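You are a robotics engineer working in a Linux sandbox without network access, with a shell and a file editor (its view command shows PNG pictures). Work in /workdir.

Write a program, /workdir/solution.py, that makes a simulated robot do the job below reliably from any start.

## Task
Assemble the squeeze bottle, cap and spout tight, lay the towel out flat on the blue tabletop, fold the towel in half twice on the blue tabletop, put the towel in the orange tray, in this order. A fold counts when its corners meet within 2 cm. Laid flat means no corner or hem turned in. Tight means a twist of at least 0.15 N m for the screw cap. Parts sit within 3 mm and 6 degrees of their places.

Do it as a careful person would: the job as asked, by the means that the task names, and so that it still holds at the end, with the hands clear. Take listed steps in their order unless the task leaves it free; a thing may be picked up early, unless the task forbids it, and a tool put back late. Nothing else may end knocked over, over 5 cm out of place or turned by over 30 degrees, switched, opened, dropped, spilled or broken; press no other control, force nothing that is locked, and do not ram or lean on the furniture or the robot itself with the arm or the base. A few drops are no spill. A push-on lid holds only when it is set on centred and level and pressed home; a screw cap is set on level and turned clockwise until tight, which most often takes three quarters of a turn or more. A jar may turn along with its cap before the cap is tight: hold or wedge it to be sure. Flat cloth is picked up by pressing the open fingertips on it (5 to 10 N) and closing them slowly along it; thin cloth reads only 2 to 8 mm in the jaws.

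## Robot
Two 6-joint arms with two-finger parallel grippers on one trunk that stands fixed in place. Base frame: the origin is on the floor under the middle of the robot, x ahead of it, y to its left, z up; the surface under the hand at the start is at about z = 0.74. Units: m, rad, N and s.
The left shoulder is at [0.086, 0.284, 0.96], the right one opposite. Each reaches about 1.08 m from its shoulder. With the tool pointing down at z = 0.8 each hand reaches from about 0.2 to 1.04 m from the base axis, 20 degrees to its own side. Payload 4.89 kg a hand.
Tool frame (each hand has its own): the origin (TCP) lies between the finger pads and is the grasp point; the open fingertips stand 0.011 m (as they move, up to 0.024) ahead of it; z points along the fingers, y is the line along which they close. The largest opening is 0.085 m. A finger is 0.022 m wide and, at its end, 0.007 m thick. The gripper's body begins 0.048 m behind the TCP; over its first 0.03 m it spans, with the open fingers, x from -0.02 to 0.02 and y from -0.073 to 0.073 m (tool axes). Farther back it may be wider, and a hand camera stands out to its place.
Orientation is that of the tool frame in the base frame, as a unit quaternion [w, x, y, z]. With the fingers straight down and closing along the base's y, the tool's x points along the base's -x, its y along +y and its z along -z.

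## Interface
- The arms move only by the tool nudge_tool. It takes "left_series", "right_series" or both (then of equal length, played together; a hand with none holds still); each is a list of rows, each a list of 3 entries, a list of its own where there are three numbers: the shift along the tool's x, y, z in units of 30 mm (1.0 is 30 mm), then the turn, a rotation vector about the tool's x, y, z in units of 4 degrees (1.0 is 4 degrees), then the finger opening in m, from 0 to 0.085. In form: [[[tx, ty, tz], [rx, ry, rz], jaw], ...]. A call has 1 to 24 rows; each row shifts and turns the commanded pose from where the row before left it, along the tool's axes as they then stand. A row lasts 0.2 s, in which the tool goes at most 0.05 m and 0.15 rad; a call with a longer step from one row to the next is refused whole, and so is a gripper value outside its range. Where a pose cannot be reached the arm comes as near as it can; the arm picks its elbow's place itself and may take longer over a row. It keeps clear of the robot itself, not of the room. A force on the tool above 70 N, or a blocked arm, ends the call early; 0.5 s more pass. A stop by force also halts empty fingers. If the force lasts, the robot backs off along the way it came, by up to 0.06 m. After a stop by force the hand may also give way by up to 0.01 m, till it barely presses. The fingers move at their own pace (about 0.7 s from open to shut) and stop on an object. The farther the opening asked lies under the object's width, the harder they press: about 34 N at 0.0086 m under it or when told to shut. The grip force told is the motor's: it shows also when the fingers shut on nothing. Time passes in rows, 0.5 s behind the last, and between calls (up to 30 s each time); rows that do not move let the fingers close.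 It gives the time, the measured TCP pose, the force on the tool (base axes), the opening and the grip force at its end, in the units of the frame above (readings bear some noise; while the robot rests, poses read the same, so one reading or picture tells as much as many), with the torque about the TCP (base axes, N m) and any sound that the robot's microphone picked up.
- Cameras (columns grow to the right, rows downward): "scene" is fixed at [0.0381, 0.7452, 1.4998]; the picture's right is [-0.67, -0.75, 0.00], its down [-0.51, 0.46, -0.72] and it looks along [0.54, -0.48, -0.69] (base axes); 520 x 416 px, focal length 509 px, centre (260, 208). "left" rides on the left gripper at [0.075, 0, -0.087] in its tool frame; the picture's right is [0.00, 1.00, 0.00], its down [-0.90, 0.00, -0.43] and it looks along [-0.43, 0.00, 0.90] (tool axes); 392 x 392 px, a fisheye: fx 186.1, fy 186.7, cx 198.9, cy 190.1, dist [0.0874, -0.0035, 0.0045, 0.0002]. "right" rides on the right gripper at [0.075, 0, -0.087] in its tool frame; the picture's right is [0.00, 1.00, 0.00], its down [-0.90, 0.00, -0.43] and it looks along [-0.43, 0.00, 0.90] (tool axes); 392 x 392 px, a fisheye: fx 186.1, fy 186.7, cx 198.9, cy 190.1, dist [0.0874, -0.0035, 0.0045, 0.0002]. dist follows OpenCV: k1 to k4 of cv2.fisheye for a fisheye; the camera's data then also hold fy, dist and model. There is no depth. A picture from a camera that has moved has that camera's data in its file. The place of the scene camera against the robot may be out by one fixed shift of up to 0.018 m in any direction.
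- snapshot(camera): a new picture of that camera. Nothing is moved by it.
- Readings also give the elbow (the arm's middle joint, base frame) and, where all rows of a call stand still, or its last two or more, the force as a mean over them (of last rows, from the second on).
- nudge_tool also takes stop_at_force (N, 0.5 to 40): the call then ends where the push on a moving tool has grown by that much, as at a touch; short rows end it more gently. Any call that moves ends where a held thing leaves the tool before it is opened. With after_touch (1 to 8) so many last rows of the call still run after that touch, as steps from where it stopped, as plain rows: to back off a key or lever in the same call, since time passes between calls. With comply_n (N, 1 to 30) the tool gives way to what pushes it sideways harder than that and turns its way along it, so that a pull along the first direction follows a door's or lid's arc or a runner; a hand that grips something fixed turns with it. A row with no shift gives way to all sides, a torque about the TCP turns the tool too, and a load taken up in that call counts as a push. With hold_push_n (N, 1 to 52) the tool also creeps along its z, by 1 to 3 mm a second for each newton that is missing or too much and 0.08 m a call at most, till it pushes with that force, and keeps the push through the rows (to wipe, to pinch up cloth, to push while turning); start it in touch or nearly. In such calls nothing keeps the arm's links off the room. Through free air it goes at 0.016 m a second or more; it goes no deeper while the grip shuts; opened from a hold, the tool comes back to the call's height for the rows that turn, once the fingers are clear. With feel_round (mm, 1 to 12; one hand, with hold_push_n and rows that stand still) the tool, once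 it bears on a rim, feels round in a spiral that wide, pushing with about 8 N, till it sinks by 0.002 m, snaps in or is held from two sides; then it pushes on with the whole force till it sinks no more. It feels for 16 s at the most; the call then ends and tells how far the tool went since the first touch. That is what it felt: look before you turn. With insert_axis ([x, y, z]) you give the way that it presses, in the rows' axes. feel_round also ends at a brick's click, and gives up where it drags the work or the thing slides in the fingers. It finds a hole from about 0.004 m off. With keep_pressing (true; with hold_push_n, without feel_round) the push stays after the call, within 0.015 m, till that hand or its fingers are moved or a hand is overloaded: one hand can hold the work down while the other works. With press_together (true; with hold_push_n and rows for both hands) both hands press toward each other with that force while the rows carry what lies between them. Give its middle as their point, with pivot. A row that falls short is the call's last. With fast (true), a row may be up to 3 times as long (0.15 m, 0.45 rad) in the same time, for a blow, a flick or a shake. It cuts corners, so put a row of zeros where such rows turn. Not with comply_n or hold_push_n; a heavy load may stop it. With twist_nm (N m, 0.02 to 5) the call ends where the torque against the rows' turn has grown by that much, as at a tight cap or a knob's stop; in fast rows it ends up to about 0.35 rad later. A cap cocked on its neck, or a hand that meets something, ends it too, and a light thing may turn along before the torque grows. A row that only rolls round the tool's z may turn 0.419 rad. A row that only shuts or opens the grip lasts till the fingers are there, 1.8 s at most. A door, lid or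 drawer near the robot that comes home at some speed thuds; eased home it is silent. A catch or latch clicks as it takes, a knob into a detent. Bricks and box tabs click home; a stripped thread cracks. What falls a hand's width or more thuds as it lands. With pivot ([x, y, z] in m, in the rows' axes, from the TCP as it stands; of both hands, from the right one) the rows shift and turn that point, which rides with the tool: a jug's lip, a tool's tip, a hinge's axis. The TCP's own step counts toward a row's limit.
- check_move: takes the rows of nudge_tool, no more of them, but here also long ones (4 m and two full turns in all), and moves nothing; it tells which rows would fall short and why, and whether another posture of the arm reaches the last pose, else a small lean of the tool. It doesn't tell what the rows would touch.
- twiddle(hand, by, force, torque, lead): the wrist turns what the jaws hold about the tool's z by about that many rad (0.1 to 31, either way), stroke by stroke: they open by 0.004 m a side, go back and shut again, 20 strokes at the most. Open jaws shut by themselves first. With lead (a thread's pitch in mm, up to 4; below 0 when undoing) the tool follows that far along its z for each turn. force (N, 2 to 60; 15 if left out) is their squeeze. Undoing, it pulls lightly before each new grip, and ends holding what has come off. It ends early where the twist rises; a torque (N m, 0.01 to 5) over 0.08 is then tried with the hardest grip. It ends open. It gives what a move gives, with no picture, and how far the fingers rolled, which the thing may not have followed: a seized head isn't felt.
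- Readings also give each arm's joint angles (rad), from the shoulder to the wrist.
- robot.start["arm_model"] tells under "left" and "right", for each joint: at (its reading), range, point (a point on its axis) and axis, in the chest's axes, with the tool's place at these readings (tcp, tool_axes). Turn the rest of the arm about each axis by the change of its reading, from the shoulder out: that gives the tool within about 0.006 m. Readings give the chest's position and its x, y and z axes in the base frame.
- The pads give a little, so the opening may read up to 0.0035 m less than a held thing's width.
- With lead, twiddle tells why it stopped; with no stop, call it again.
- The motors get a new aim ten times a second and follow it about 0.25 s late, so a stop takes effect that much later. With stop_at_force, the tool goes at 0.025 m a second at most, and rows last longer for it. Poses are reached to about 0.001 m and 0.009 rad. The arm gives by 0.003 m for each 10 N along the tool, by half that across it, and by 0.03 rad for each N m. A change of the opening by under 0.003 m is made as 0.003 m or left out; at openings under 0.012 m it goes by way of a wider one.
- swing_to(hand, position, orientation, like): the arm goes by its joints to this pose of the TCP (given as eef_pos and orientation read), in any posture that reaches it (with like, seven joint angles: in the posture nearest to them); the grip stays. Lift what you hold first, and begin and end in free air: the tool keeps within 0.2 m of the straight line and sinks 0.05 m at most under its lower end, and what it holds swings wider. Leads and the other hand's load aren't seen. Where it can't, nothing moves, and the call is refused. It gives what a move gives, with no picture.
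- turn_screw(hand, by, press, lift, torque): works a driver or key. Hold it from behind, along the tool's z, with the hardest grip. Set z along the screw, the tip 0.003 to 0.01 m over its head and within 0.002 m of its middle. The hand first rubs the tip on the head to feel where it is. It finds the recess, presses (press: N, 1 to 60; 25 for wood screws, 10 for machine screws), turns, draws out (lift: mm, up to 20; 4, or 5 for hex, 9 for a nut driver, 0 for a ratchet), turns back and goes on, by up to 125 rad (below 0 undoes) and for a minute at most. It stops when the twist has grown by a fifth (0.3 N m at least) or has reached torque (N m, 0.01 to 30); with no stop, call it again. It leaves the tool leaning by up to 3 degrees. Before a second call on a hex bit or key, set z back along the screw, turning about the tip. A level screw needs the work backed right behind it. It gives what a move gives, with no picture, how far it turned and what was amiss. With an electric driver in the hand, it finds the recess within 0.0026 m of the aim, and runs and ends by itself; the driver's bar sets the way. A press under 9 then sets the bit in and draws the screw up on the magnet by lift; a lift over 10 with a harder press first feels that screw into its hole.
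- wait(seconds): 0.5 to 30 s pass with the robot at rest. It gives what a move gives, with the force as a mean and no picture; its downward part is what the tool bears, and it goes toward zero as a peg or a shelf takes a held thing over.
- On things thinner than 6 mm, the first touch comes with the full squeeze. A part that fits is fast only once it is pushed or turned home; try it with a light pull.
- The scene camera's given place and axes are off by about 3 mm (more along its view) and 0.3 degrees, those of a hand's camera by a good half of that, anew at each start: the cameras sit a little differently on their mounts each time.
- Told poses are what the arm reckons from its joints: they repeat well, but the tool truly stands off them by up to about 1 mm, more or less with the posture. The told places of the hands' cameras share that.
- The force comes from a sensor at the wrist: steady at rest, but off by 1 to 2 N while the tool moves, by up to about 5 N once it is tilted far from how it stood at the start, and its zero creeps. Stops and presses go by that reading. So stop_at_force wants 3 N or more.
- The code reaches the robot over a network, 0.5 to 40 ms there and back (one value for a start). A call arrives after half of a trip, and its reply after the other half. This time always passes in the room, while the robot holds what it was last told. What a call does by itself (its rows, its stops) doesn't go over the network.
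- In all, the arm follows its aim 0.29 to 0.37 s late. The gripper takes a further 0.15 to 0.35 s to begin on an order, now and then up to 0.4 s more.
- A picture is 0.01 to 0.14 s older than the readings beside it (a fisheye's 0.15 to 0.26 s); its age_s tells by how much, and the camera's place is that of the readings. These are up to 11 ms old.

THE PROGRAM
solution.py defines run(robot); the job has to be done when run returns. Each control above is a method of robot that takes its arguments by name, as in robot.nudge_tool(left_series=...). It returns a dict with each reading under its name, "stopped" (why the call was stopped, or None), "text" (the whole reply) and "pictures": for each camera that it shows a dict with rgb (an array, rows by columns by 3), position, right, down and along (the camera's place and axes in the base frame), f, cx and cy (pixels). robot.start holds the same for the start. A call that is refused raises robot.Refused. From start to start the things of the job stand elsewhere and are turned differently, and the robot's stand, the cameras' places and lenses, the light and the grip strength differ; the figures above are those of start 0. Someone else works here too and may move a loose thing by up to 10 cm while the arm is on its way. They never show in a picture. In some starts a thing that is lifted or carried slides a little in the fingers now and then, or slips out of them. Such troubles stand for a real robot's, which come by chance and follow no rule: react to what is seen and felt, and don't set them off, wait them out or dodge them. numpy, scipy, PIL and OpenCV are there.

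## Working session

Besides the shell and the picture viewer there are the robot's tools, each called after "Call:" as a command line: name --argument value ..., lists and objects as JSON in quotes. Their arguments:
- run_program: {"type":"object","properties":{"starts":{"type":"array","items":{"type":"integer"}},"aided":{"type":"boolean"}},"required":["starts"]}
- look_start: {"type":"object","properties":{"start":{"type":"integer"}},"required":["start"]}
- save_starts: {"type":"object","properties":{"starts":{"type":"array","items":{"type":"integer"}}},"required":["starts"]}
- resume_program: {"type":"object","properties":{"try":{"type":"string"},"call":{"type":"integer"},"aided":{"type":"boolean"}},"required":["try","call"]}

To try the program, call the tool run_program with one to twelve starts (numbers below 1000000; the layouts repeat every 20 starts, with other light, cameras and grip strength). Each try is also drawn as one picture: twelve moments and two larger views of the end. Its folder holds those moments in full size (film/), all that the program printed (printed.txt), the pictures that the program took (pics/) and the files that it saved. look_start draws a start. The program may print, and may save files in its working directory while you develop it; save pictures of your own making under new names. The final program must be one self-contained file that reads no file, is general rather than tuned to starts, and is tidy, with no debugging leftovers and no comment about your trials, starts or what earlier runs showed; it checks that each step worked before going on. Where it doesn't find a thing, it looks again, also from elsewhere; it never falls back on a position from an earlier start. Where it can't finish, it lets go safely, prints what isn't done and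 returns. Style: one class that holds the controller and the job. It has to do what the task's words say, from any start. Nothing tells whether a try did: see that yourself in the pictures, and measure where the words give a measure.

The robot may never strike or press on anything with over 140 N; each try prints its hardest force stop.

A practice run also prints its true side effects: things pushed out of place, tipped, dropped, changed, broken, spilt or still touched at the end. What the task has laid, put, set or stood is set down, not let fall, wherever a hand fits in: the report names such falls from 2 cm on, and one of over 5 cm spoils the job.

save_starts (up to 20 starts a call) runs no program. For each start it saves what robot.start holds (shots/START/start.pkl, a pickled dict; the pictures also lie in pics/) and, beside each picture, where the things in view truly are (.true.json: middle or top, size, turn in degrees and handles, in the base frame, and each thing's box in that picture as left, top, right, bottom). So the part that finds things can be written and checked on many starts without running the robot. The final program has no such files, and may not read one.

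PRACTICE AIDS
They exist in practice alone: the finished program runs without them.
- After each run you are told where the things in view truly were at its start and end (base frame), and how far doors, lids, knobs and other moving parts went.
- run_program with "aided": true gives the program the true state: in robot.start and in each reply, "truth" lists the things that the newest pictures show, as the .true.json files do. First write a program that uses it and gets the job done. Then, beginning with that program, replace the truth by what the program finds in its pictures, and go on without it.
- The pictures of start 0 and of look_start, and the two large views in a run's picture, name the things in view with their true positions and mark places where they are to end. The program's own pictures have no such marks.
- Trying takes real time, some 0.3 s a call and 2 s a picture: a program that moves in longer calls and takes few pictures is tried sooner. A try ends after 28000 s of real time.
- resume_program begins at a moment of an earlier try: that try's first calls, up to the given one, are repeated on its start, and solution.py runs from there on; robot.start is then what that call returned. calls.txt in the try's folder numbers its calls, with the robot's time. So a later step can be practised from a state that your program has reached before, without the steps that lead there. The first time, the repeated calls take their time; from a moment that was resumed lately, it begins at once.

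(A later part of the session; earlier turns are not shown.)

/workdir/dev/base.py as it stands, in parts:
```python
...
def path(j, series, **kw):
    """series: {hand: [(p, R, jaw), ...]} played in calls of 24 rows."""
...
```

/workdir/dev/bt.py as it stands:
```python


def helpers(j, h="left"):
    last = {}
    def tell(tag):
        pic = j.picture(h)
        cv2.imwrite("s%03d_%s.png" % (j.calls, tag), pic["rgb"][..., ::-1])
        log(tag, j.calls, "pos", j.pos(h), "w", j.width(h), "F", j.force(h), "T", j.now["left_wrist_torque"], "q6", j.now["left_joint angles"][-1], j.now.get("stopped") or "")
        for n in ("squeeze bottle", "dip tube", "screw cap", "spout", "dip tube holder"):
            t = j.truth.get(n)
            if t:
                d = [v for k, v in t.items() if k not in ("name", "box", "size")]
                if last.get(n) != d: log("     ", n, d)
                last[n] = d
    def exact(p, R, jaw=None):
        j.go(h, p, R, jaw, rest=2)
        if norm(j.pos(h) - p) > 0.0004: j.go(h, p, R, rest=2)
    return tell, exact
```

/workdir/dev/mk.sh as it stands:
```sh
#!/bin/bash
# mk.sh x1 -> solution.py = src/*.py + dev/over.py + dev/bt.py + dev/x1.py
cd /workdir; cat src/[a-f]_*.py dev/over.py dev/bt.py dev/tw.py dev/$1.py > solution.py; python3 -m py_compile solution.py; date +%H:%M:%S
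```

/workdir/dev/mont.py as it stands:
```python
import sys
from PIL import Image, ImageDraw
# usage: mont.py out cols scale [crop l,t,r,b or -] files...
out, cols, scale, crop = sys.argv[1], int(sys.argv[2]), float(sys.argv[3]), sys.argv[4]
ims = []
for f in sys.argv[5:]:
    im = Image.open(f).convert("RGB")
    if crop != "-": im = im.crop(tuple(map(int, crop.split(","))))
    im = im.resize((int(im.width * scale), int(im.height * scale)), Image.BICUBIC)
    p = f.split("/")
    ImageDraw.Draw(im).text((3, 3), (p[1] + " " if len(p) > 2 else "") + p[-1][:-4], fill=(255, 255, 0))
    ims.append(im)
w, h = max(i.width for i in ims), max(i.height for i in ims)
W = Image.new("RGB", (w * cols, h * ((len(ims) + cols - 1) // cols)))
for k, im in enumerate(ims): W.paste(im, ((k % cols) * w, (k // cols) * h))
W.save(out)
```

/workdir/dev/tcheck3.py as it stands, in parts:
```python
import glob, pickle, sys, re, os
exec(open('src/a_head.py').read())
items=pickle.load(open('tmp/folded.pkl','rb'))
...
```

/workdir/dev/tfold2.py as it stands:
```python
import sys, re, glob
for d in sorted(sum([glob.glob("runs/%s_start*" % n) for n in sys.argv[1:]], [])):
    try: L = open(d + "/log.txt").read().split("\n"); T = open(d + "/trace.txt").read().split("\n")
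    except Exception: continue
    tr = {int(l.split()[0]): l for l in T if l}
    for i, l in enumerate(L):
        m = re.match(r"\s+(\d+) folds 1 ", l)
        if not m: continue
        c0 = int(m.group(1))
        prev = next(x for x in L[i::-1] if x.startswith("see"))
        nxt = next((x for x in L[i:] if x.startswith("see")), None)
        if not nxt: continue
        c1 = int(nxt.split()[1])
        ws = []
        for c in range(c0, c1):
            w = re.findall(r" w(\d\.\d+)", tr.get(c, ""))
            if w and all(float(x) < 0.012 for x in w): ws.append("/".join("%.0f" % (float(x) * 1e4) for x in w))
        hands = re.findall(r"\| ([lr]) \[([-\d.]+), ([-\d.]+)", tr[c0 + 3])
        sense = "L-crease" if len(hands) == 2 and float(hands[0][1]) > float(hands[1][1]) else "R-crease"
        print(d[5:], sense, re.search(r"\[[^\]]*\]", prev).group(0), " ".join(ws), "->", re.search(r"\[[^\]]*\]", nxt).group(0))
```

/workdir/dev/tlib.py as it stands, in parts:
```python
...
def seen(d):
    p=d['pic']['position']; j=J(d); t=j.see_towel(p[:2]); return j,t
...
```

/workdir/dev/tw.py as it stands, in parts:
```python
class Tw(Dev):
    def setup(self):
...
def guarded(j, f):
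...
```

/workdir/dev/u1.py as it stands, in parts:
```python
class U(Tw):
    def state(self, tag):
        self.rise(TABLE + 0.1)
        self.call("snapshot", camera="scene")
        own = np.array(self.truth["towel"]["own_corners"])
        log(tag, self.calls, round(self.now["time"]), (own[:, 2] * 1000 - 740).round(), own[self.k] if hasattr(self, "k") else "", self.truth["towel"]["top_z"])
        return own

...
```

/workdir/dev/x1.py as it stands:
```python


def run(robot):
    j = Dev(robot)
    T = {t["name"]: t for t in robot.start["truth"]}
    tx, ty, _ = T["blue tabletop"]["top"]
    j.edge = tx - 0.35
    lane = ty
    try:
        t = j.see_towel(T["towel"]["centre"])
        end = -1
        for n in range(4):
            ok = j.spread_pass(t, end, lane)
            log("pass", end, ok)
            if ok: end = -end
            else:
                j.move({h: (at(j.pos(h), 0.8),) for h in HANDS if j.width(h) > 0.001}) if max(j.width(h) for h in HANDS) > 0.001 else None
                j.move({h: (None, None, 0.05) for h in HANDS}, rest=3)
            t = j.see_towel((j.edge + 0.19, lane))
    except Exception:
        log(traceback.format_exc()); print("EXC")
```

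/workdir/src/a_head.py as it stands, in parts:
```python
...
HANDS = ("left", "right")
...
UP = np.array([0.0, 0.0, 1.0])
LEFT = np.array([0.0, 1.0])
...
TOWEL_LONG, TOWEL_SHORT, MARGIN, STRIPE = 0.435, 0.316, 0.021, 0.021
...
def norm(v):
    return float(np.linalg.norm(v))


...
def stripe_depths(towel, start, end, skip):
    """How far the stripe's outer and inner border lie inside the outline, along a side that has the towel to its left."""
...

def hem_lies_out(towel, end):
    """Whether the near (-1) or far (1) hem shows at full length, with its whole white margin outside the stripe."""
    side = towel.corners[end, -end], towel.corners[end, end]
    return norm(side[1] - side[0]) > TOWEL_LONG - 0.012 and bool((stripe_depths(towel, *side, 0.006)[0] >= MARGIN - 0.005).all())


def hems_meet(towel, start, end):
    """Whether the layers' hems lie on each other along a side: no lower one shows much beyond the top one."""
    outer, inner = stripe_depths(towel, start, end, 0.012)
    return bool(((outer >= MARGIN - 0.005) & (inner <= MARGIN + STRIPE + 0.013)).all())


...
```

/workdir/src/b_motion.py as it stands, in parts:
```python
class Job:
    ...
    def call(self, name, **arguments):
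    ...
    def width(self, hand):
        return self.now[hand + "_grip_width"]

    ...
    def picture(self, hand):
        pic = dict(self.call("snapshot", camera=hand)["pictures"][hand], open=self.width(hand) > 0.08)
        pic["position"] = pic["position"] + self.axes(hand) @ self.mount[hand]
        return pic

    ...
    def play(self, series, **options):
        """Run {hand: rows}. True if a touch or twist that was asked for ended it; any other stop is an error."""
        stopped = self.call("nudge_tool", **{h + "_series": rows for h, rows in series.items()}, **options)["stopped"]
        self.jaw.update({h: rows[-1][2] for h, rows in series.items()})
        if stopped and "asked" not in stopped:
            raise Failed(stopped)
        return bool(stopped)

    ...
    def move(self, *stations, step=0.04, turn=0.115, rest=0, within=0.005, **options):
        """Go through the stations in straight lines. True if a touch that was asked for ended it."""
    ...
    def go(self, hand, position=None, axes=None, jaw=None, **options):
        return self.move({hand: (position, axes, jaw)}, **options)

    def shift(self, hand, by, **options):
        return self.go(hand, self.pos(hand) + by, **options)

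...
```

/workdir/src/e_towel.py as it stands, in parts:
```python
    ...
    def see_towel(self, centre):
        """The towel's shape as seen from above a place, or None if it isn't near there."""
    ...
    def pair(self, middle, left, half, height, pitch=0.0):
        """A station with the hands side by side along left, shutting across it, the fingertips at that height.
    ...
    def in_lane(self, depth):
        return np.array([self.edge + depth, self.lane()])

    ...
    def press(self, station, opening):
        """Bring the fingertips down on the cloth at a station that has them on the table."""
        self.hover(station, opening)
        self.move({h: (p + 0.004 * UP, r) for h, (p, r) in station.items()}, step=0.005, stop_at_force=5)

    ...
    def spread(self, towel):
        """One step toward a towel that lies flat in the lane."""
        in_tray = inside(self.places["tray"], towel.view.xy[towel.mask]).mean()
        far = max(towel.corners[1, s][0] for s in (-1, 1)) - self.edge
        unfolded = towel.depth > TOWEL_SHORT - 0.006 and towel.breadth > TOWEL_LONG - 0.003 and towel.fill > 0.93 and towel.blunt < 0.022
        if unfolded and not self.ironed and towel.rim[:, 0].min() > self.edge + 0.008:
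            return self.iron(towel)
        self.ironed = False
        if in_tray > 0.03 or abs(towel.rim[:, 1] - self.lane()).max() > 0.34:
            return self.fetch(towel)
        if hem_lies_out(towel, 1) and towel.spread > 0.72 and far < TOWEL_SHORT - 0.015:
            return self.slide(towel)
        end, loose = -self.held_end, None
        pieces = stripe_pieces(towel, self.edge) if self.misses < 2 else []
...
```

```bash
cd /workdir
cat > dev/v1.py <<'E'


import os
RUN = int(os.path.basename(os.getcwd()).split("_")[0])


class V(Tw):
    def corners(self):
        self.call("snapshot", camera="scene")
        return np.array(self.truth["towel"]["own_corners"])

    def jaws(self, hands, ws, push):
        for k in range(0, len(ws), 24):
            self.play({h: [[[0, 0, 0], [0, 0, 0], float(w)] for w in ws[k:k + 24]] for h in hands}, hold_push_n=push)

    def shut(self, hands, opening, push, step=0.005):
        self.jaws(hands, [opening] * 5 + [*np.arange(opening, 0.001, -step), 0, 0, 0], push)

    def report(self, tag, c0):
        c = self.corners()
        d = (c - c0)[:, 1] * -np.sign(c0[:, 1] - c0[:, 1].mean()) * 1000
        order = np.lexsort((c0[:, 2], c0[:, 1] > c0[:, 1].mean()))
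        print(tag, "in: Rlow Rtop Llow Ltop", d[order].round().astype(int).tolist(), "w", self.width("left"), self.width("right"))
        return c

    def test(self, variant, dy, lift):
        towel = self.see_towel(self.in_lane(0.18))
        half = 0.059
        middle = np.mean(list(towel.corners.values()), axis=0) + 0.004 * towel.far + dy * towel.left
        line = towel.far
        self.move(self.pair(middle, LEFT, 0.2, 0.15), self.pair(middle, line, 0.1, 0.12))
        c0 = self.corners()
        st = self.pair(middle, line, half, 0.0)
        if variant == "base":
            self.press(st, 0.048); self.shut(HANDS, 0.048, 9)
        elif variant == "hard":
            self.press(st, 0.048); self.jaws(HANDS, [0.048] * 4, 6); self.shut(HANDS, 0.048, 18)
        elif variant == "lag":
            self.press(st, 0.048)
            self.shift("right", 0.012 * UP)
            self.shut(["left"], 0.048, 9)
            self.report(" crease only", c0)
            self.go("right", st["right"][0] + 0.004 * UP, step=0.005, stop_at_force=5)
            self.shut(["right"], 0.048, 9)
        elif variant == "out":
            st = self.pair(middle - 0.006 * line, line, half + 0.006, 0.0)
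            self.press(st, 0.048); self.shut(HANDS, 0.048, 9)
        elif variant == "in":
            st = self.pair(middle + 0.006 * line, line, half - 0.003, 0.0)
            self.press(st, 0.048); self.shut(HANDS, 0.048, 9)
        self.report("%s dy %.3f pinched" % (variant, dy), c0)
        if lift:
            self.move(self.pair(middle, line, half, 0.03), step=0.015, rest=2)
            self.report(" 3 cm", c0)
            self.move(self.pair(middle, line, half, 0.08), step=0.015, rest=2)
            self.report(" 8 cm", c0)
        else:
            self.jaws(HANDS, [*np.arange(0.015, 0.048, 0.005), 0.048, 0.048, 0.048], 9)
            self.report(" back", c0)
            self.move(self.pair(middle, line, 0.07, 0.10), self.pair(middle, LEFT, 0.2, 0.15))


def run(robot):
    j = V(robot); j.setup()
    variant = ["base", "lag", "hard", "out", "in"][(RUN - 58) % 5]
    def f():
        j.test(variant, 0.0, True)
    guarded(j, f)
    print(open("log.txt").read()[-200:] if "EXC" in open("log.txt").read() else "")
E
sh dev/mk.sh v1; ls runs | tail -2
```

```text
16:40:36
057_start333
057_start338
```

Call:
resume_program --try "057_start322" --call 78 --aided true

```text
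start 322: the program ran to its end; ended at 240 s after 16 calls; force stops 0; side effects: wu cloth is still touched; picture: runs/058_start322/film.png
truly, at the start (base frame, m): squeeze bottle middle [0.644, 0.335, 0.804], turned -56.0 degrees; dip tube middle [0.761, 0.293, 0.806], turned -125.0 degrees; screw cap middle [0.47, 0.34, 0.752], turned -121.0 degrees; spout middle [0.727, 0.251, 0.806], turned -125.0 degrees; towel middle [0.616, 0.037, 0.759], its own corners [[0.534, 0.012, 0.741], [0.553, -0.058, 0.752], [0.684, 0.139, 0.741], [0.577, 0.173, 0.741]], 29% lying open; blue tabletop top [0.72, 0.0, 0.74], turned 90.0 degrees; tray top [0.61, -0.365, 0.744], turned -90.0 degrees; dip tube holder middle [0.747, 0.273, 0.765], turned -125.0 degrees; orange tray middle [0.61, -0.365, 0.757], turned -90.0 degrees; lens tissues carton middle [0.84, 0.59, 0.757], turned -93.0 degrees; squeeze bottle leaflet middle [0.941, 0.162, 0.873], turned -89.0 degrees
truly, at the end (base frame, m): squeeze bottle middle [0.644, 0.335, 0.804], turned -56.0 degrees; dip tube middle [0.761, 0.293, 0.806], turned -125.0 degrees; screw cap middle [0.47, 0.34, 0.752], turned -121.0 degrees; spout middle [0.727, 0.251, 0.806], turned -125.0 degrees; towel middle [0.511, -0.014, 0.765], its own corners [[0.435, -0.182, 0.745], [0.435, -0.179, 0.743], [0.439, 0.154, 0.741], [0.44, 0.151, 0.743]], 40% lying open; blue tabletop top [0.72, 0.0, 0.74], turned 90.0 degrees; tray top [0.61, -0.365, 0.744], turned -90.0 degrees; dip tube holder middle [0.747, 0.273, 0.765], turned -125.0 degrees; orange tray middle [0.61, -0.365, 0.757], turned -90.0 degrees; squeeze bottle leaflet middle [0.941, 0.162, 0.873], turned -89.0 degrees; washed small beaker middle [0.99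, -0.1, 0.776], turned -110.0 degrees; washed small beaker middle [0.978, -0.17, 0.776], turned -99.0 degrees
base dy 0.000 pinched in: Rlow Rtop Llow Ltop [21, 21, 17, 19] w 0.0059 0.0043
 3 cm in: Rlow Rtop Llow Ltop [21, 21, 23, 25] w 0.0049 0.0041
 8 cm in: Rlow Rtop Llow Ltop [48, 47, 52, 54] w 0.0049 0.0041
```

```bash
cd /workdir && python3 - <<'E'
s = open("dev/v1.py").read()
a = s.index("        if lift:")
s = s[:a] + '''        self.move(self.pair(middle, line, half, 0.04), step=0.015, rest=2)
        self.report(" 4 cm", c0)
        self.move(self.pair(middle, line, half, 0.008), step=0.015, rest=1)
        self.jaws(HANDS, [0, 0, 0, *np.arange(0.015, 0.066, 0.005), 0.066, 0.066, 0.066], 6)
        self.report(" back", c0)
        self.move(self.pair(middle, line, 0.075, 0.08))


def run(robot):
    j = V(robot); j.setup()
    variant = "base"
    rng = np.random.default_rng(RUN)
    def f():
        towel = j.see_towel(j.in_lane(0.18))
        middle = np.mean(list(towel.corners.values()), axis=0) + 0.004 * towel.far
        j.move(j.pair(middle, LEFT, 0.2, 0.15), j.pair(middle, towel.far, 0.1, 0.12))
        for dy in (0.0, 0.087, -0.087, 0.0435, -0.0435):
            j.test(towel, variant, dy + rng.uniform(-0.004, 0.004))
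        j.move(j.pair(middle, LEFT, 0.2, 0.15))
        j.see_towel(j.in_lane(0.18))
    guarded(j, f)
    print(open("log.txt").read()[-200:] if "EXC" in open("log.txt").read() else "")
'''
s = s.replace("def test(self, variant, dy, lift):\n        towel = self.see_towel(self.in_lane(0.18))\n", "def test(self, towel, variant, dy):\n")
s = s.replace("        self.move(self.pair(middle, LEFT, 0.2, 0.15), self.pair(middle, line, 0.1, 0.12))\n        c0 = self.corners()", "        c0 = np.array(self.truth['towel']['own_corners'])")
s = s.replace('print(tag, "in: Rlow Rtop Llow Ltop", d[order]', 'print(tag, d[order]').replace("order = np.lexsort((c0[:, 2], c0[:, 1] > c0[:, 1].mean()))", "order = [0, 1, 3, 2]")
open("dev/v1.py", "w").write(s)
E
sh dev/mk.sh v1
```

```text
16:50:18
```

Call:
resume_program --try "057_start322" --call 78 --aided true

```text
start 322: the program ran to its end; ended at 345 s after 64 calls; force stops 0; side effects: none; picture: runs/059_start322/film.png
truly, at the start (base frame, m): squeeze bottle middle [0.644, 0.335, 0.804], turned -56.0 degrees; dip tube middle [0.761, 0.293, 0.806], turned -125.0 degrees; screw cap middle [0.47, 0.34, 0.752], turned -121.0 degrees; spout middle [0.727, 0.251, 0.806], turned -125.0 degrees; towel middle [0.616, 0.037, 0.759], its own corners [[0.534, 0.012, 0.741], [0.553, -0.058, 0.752], [0.684, 0.139, 0.741], [0.577, 0.173, 0.741]], 29% lying open; blue tabletop top [0.72, 0.0, 0.74], turned 90.0 degrees; tray top [0.61, -0.365, 0.744], turned -90.0 degrees; dip tube holder middle [0.747, 0.273, 0.765], turned -125.0 degrees; orange tray middle [0.61, -0.365, 0.757], turned -90.0 degrees; lens tissues carton middle [0.84, 0.59, 0.757], turned -93.0 degrees; squeeze bottle leaflet middle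 [0.941, 0.162, 0.873], turned -89.0 degrees
truly, at the end (base frame, m): squeeze bottle middle [0.644, 0.335, 0.804], turned -56.0 degrees; dip tube middle [0.761, 0.293, 0.806], turned -125.0 degrees; screw cap middle [0.47, 0.34, 0.752], turned -121.0 degrees; spout middle [0.727, 0.251, 0.806], turned -125.0 degrees; towel middle [0.506, -0.003, 0.744], its own corners [[0.413, -0.178, 0.743], [0.423, -0.189, 0.745], [0.436, 0.185, 0.741], [0.444, 0.193, 0.742]], 46% lying open; blue tabletop top [0.72, 0.0, 0.74], turned 90.0 degrees; tray top [0.61, -0.365, 0.744], turned -90.0 degrees; dip tube holder middle [0.747, 0.273, 0.765], turned -125.0 degrees; squeeze bottle leaflet middle [0.941, 0.162, 0.873], turned -89.0 degrees; orange tray middle [0.61, -0.365, 0.757], turned -90.0 degrees
base dy 0.001 pinched [18, 18, 20, 19] w 0.0059 0.0035
 4 cm [21, 21, 27, 26] w 0.0035 0.0035
 back [4, 4, 5, 4] w 0.0659 0.0656
base dy 0.090 pinched [21, 20, 19, 19] w 0.0051 0.0043
 4 cm [26, 23, 34, 34] w 0.0043 0.0043
 back [26, 23, 19, 34] w 0.0664 0.0659
base dy -0.090 pinched [21, 18, 0, -1] w 0.0032 0.0089
 4 cm [57, 24, 0, -1] w 0.0032 0.0032
 back [4, -7, 0, -1] w 0.0656 0.0659
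base dy 0.043 pinched [1, 1, 7, 2] w 0.0041 0.0041
 4 cm [1, 1, 7, 2] w 0.0035 0.0041
 back [1, 1, -12, -16] w 0.0651 0.0656
base dy -0.046 pinched [19, 19, 0, 0] w 0.0027 0.01
 4 cm [23, 23, 0, 0] w 0.0027 0.0097
 back [16, 17, 0, 0] w 0.0664 0.0651
```

```bash
cd /workdir && python3 dev/mont.py tmp/m.png 3 0.9 40,0,580,410 runs/057_start320/m029.png runs/057_start320/m044.png runs/057_start320/m057.png runs/057_start320/m072.png runs/057_start320/m094.png runs/057_start321/m110.png runs/057_start328/m041.png runs/057_start333/m081.png runs/057_start338/m055.png; grep -A1 "^see 94\|^see 110" runs/057_start32[01]/log.txt; cat dev/tlib.py
```

```text
runs/057_start320/log.txt:see 94 t 271 1.0 0.75 [] [0.744, 0.75, 0.741, 0.741]
runs/057_start320/log.txt-   94 folds None 0.324 0.45 0.9734 0.0247
--
runs/057_start321/log.txt:see 110 t 338 1.0 0.748 [] [0.741, 0.741, 0.741, 0.741]
runs/057_start321/log.txt-   110 folds None 0.325 0.452 0.9746 0.0184
import glob, pickle, sys
exec(''.join(open(f).read() for f in sorted(glob.glob('/workdir/src/[a-f]_*.py'))))
class J(Job):
    def __init__(s,d):
        s.d=d; s.ironed=True; s.edge=d['edge']; s.places={'tray':SimpleNamespace(middle=d['tray'],axis=np.array([1.,0]),length=.3,width=.225,height=.035)}
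    def look_down(s,c): return s.d['pic']
SET=pickle.load(open('/workdir/tmp/set.pkl','rb'))
def seen(d):
    p=d['pic']['position']; j=J(d); t=j.see_towel(p[:2]); return j,t
def sheet(ims,cols,path='/workdir/tmp/v.png'):
    while len(ims)%cols: ims.append(ims[0]*0)
    cv2.imwrite(path,np.vstack([np.hstack(ims[i:i+cols]) for i in range(0,len(ims),cols)]))
```

View /workdir/tmp/m.png

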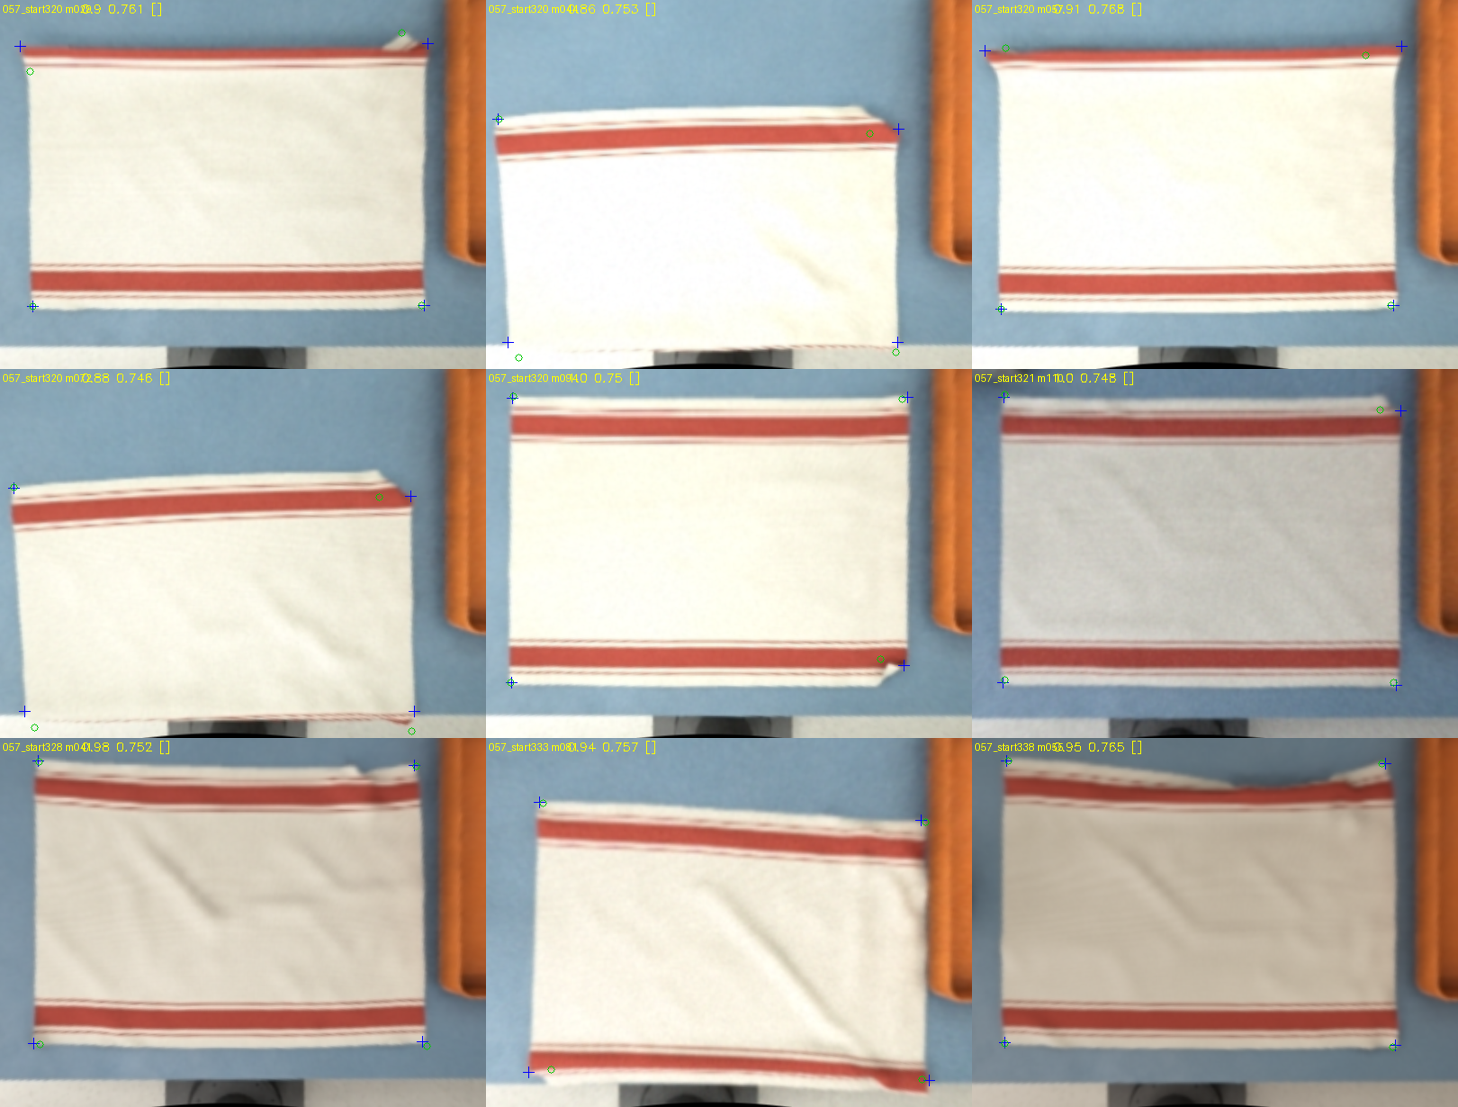

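```bash
cd /workdir && python3 dev/mont.py tmp/m.png 3 0.9 40,0,580,410 runs/057_start321/m073.png runs/057_start321/m087.png runs/057_start321/m098.png runs/057_start328/m029.png runs/057_start333/m069.png runs/057_start338/m041.png; python3 - <<'E'
import pickle, numpy as np
for f in ("321/p087", "321/p098", "321/p110", "328/p063", "328/p075", "333/p105", "333/p121", "338/p088", "338/p100", "322/p052", "322/p064"):
    d = pickle.load(open("/workdir/runs/057_start%s.pkl" % f, "rb")); print(f, d["truth"]["towel"]["own_corners"], d["truth"]["towel"]["top_z"])
E
```

```text
321/p087 [[0.402, -0.274, 0.681], [0.652, -0.258, 0.741], [0.661, 0.156, 0.741], [0.408, 0.148, 0.679]] 0.751
321/p098 [[0.446, -0.282, 0.741], [0.749, -0.267, 0.741], [0.766, 0.15, 0.741], [0.449, 0.15, 0.741]] 0.748
321/p110 [[0.446, -0.282, 0.741], [0.749, -0.267, 0.741], [0.766, 0.15, 0.741], [0.449, 0.15, 0.741]] 0.748
328/p063 [[0.445, -0.183, 0.741], [0.761, -0.182, 0.741], [0.761, 0.252, 0.741], [0.445, 0.244, 0.756]] 0.756
328/p075 [[0.441, -0.176, 0.741], [0.756, -0.169, 0.741], [0.748, 0.265, 0.741], [0.431, 0.254, 0.751]] 0.751
333/p105 [[0.76, -0.28, 0.746], [0.445, -0.27, 0.741], [0.454, 0.162, 0.743], [0.76, 0.142, 0.753]] 0.753
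333/p121 [[0.762, -0.278, 0.743], [0.445, -0.271, 0.741], [0.454, 0.162, 0.743], [0.769, 0.15, 0.749]] 0.751
338/p088 [[0.444, -0.279, 0.742], [0.762, -0.28, 0.741], [0.764, 0.153, 0.741], [0.448, 0.154, 0.741]] 0.744
338/p100 [[0.444, -0.279, 0.742], [0.762, -0.28, 0.741], [0.764, 0.153, 0.741], [0.448, 0.154, 0.741]] 0.744
322/p052 [[0.396, -0.231, 0.741], [0.714, -0.229, 0.741], [0.711, 0.203, 0.741], [0.397, 0.201, 0.741]] 0.744
322/p064 [[0.396, -0.231, 0.741], [0.714, -0.229, 0.741], [0.711, 0.203, 0.741], [0.397, 0.201, 0.741]] 0.744
```

View /workdir/tmp/m.png

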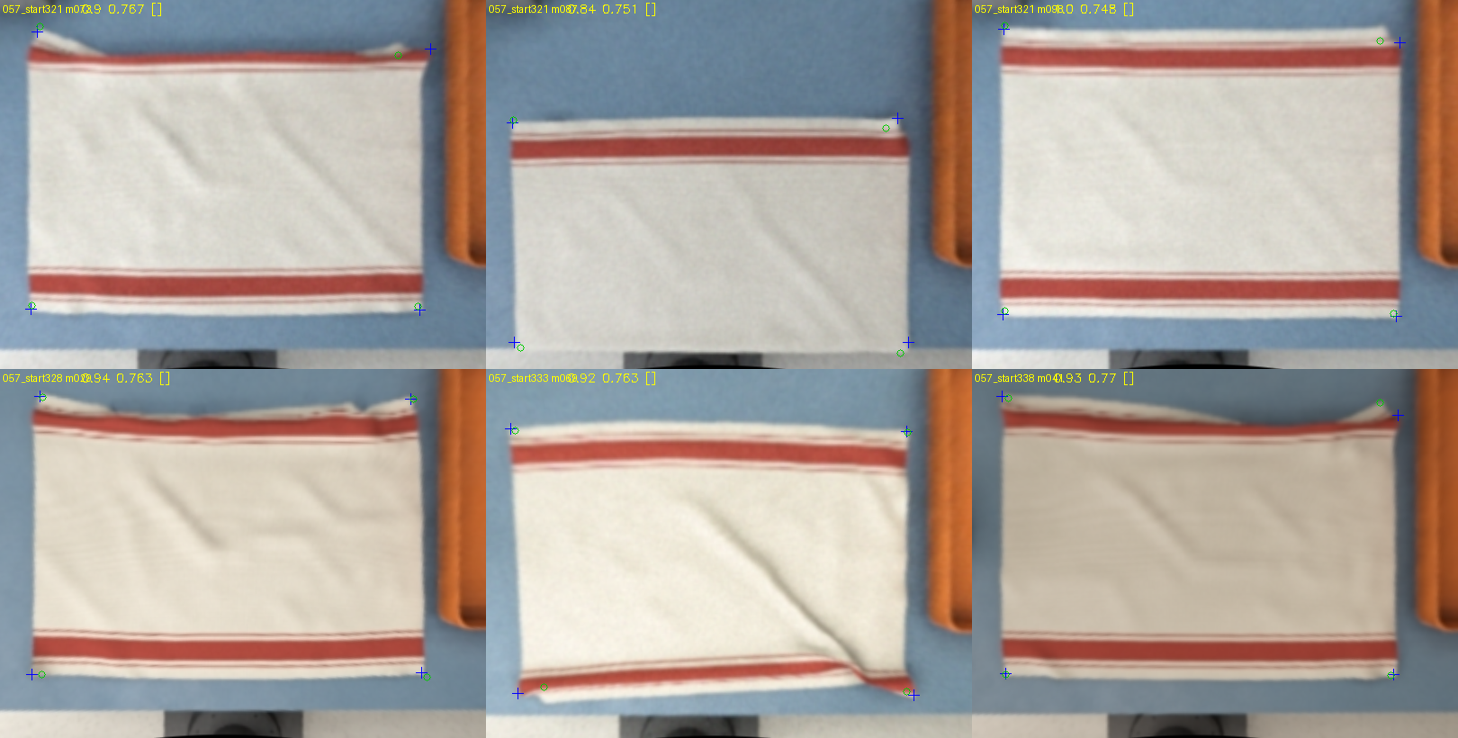

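```bash
cd /workdir && python3 - <<'E'
s = open("src/a_head.py").read()
old = s[s.index("def hem_lies_out"):s.index("def hems_meet")]
new = '''def hem_lies_out(towel, end, skip=0.006):
    """Whether the near (-1) or far (1) hem shows its whole white margin outside the stripe, all along but for that much at either end."""
    side = towel.corners[end, -end], towel.corners[end, end]
    return norm(side[1] - side[0]) > TOWEL_LONG - 2 * skip and bool((stripe_depths(towel, *side, skip)[0] >= MARGIN - 0.005).all())


'''
open("src/a_head.py", "w").write(s.replace(old, new))
s = open("src/e_towel.py").read()
old = "        unfolded = towel.depth > TOWEL_SHORT - 0.006 and towel.breadth > TOWEL_LONG - 0.003 and towel.fill > 0.93 and towel.blunt < 0.022\n"
new = "        unfolded = towel.depth > TOWEL_SHORT - 0.006 and towel.breadth > TOWEL_LONG - 0.003 and all(hem_lies_out(towel, end, 0.03) for end in (-1, 1))\n"
assert old in s
open("src/e_towel.py", "w").write(s.replace(old, new))
E
cat > tmp/t.py <<'E'
exec(open('/workdir/dev/tlib.py').read())
for f in ("320/p094", "321/p098", "328/p029", "333/p069", "338/p041", "322/p052", "328/p063", "333/p105", "338/p088"):
    d = pickle.load(open("/workdir/runs/057_start%s.pkl" % f, "rb"))
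    tr = d["truth"]["tray"]["top"]; d["tray"] = np.array(tr[:2])
    j, t = seen(d)
    print(f, [hem_lies_out(t, e, 0.03) for e in (-1, 1)], [hem_lies_out(t, e) for e in (-1, 1)], round(t.blunt, 4))
E
python3 tmp/t.py; cp -r src tmp/src_1705; sh dev/mk.sh f2
```

```text
320/p094 [True, True] [False, True] 0.0246
321/p098 [True, True] [True, False] 0.0178
328/p029 [True, False] [True, False] 0.0177
333/p069 [False, True] [False, True] 0.0186
338/p041 [True, False] [True, False] 0.0197
322/p052 [True, True] [True, True] 0.0102
328/p063 [True, True] [True, True] 0.009
333/p105 [True, True] [True, True] 0.0129
338/p088 [True, True] [True, True] 0.0092
16:59:46
```

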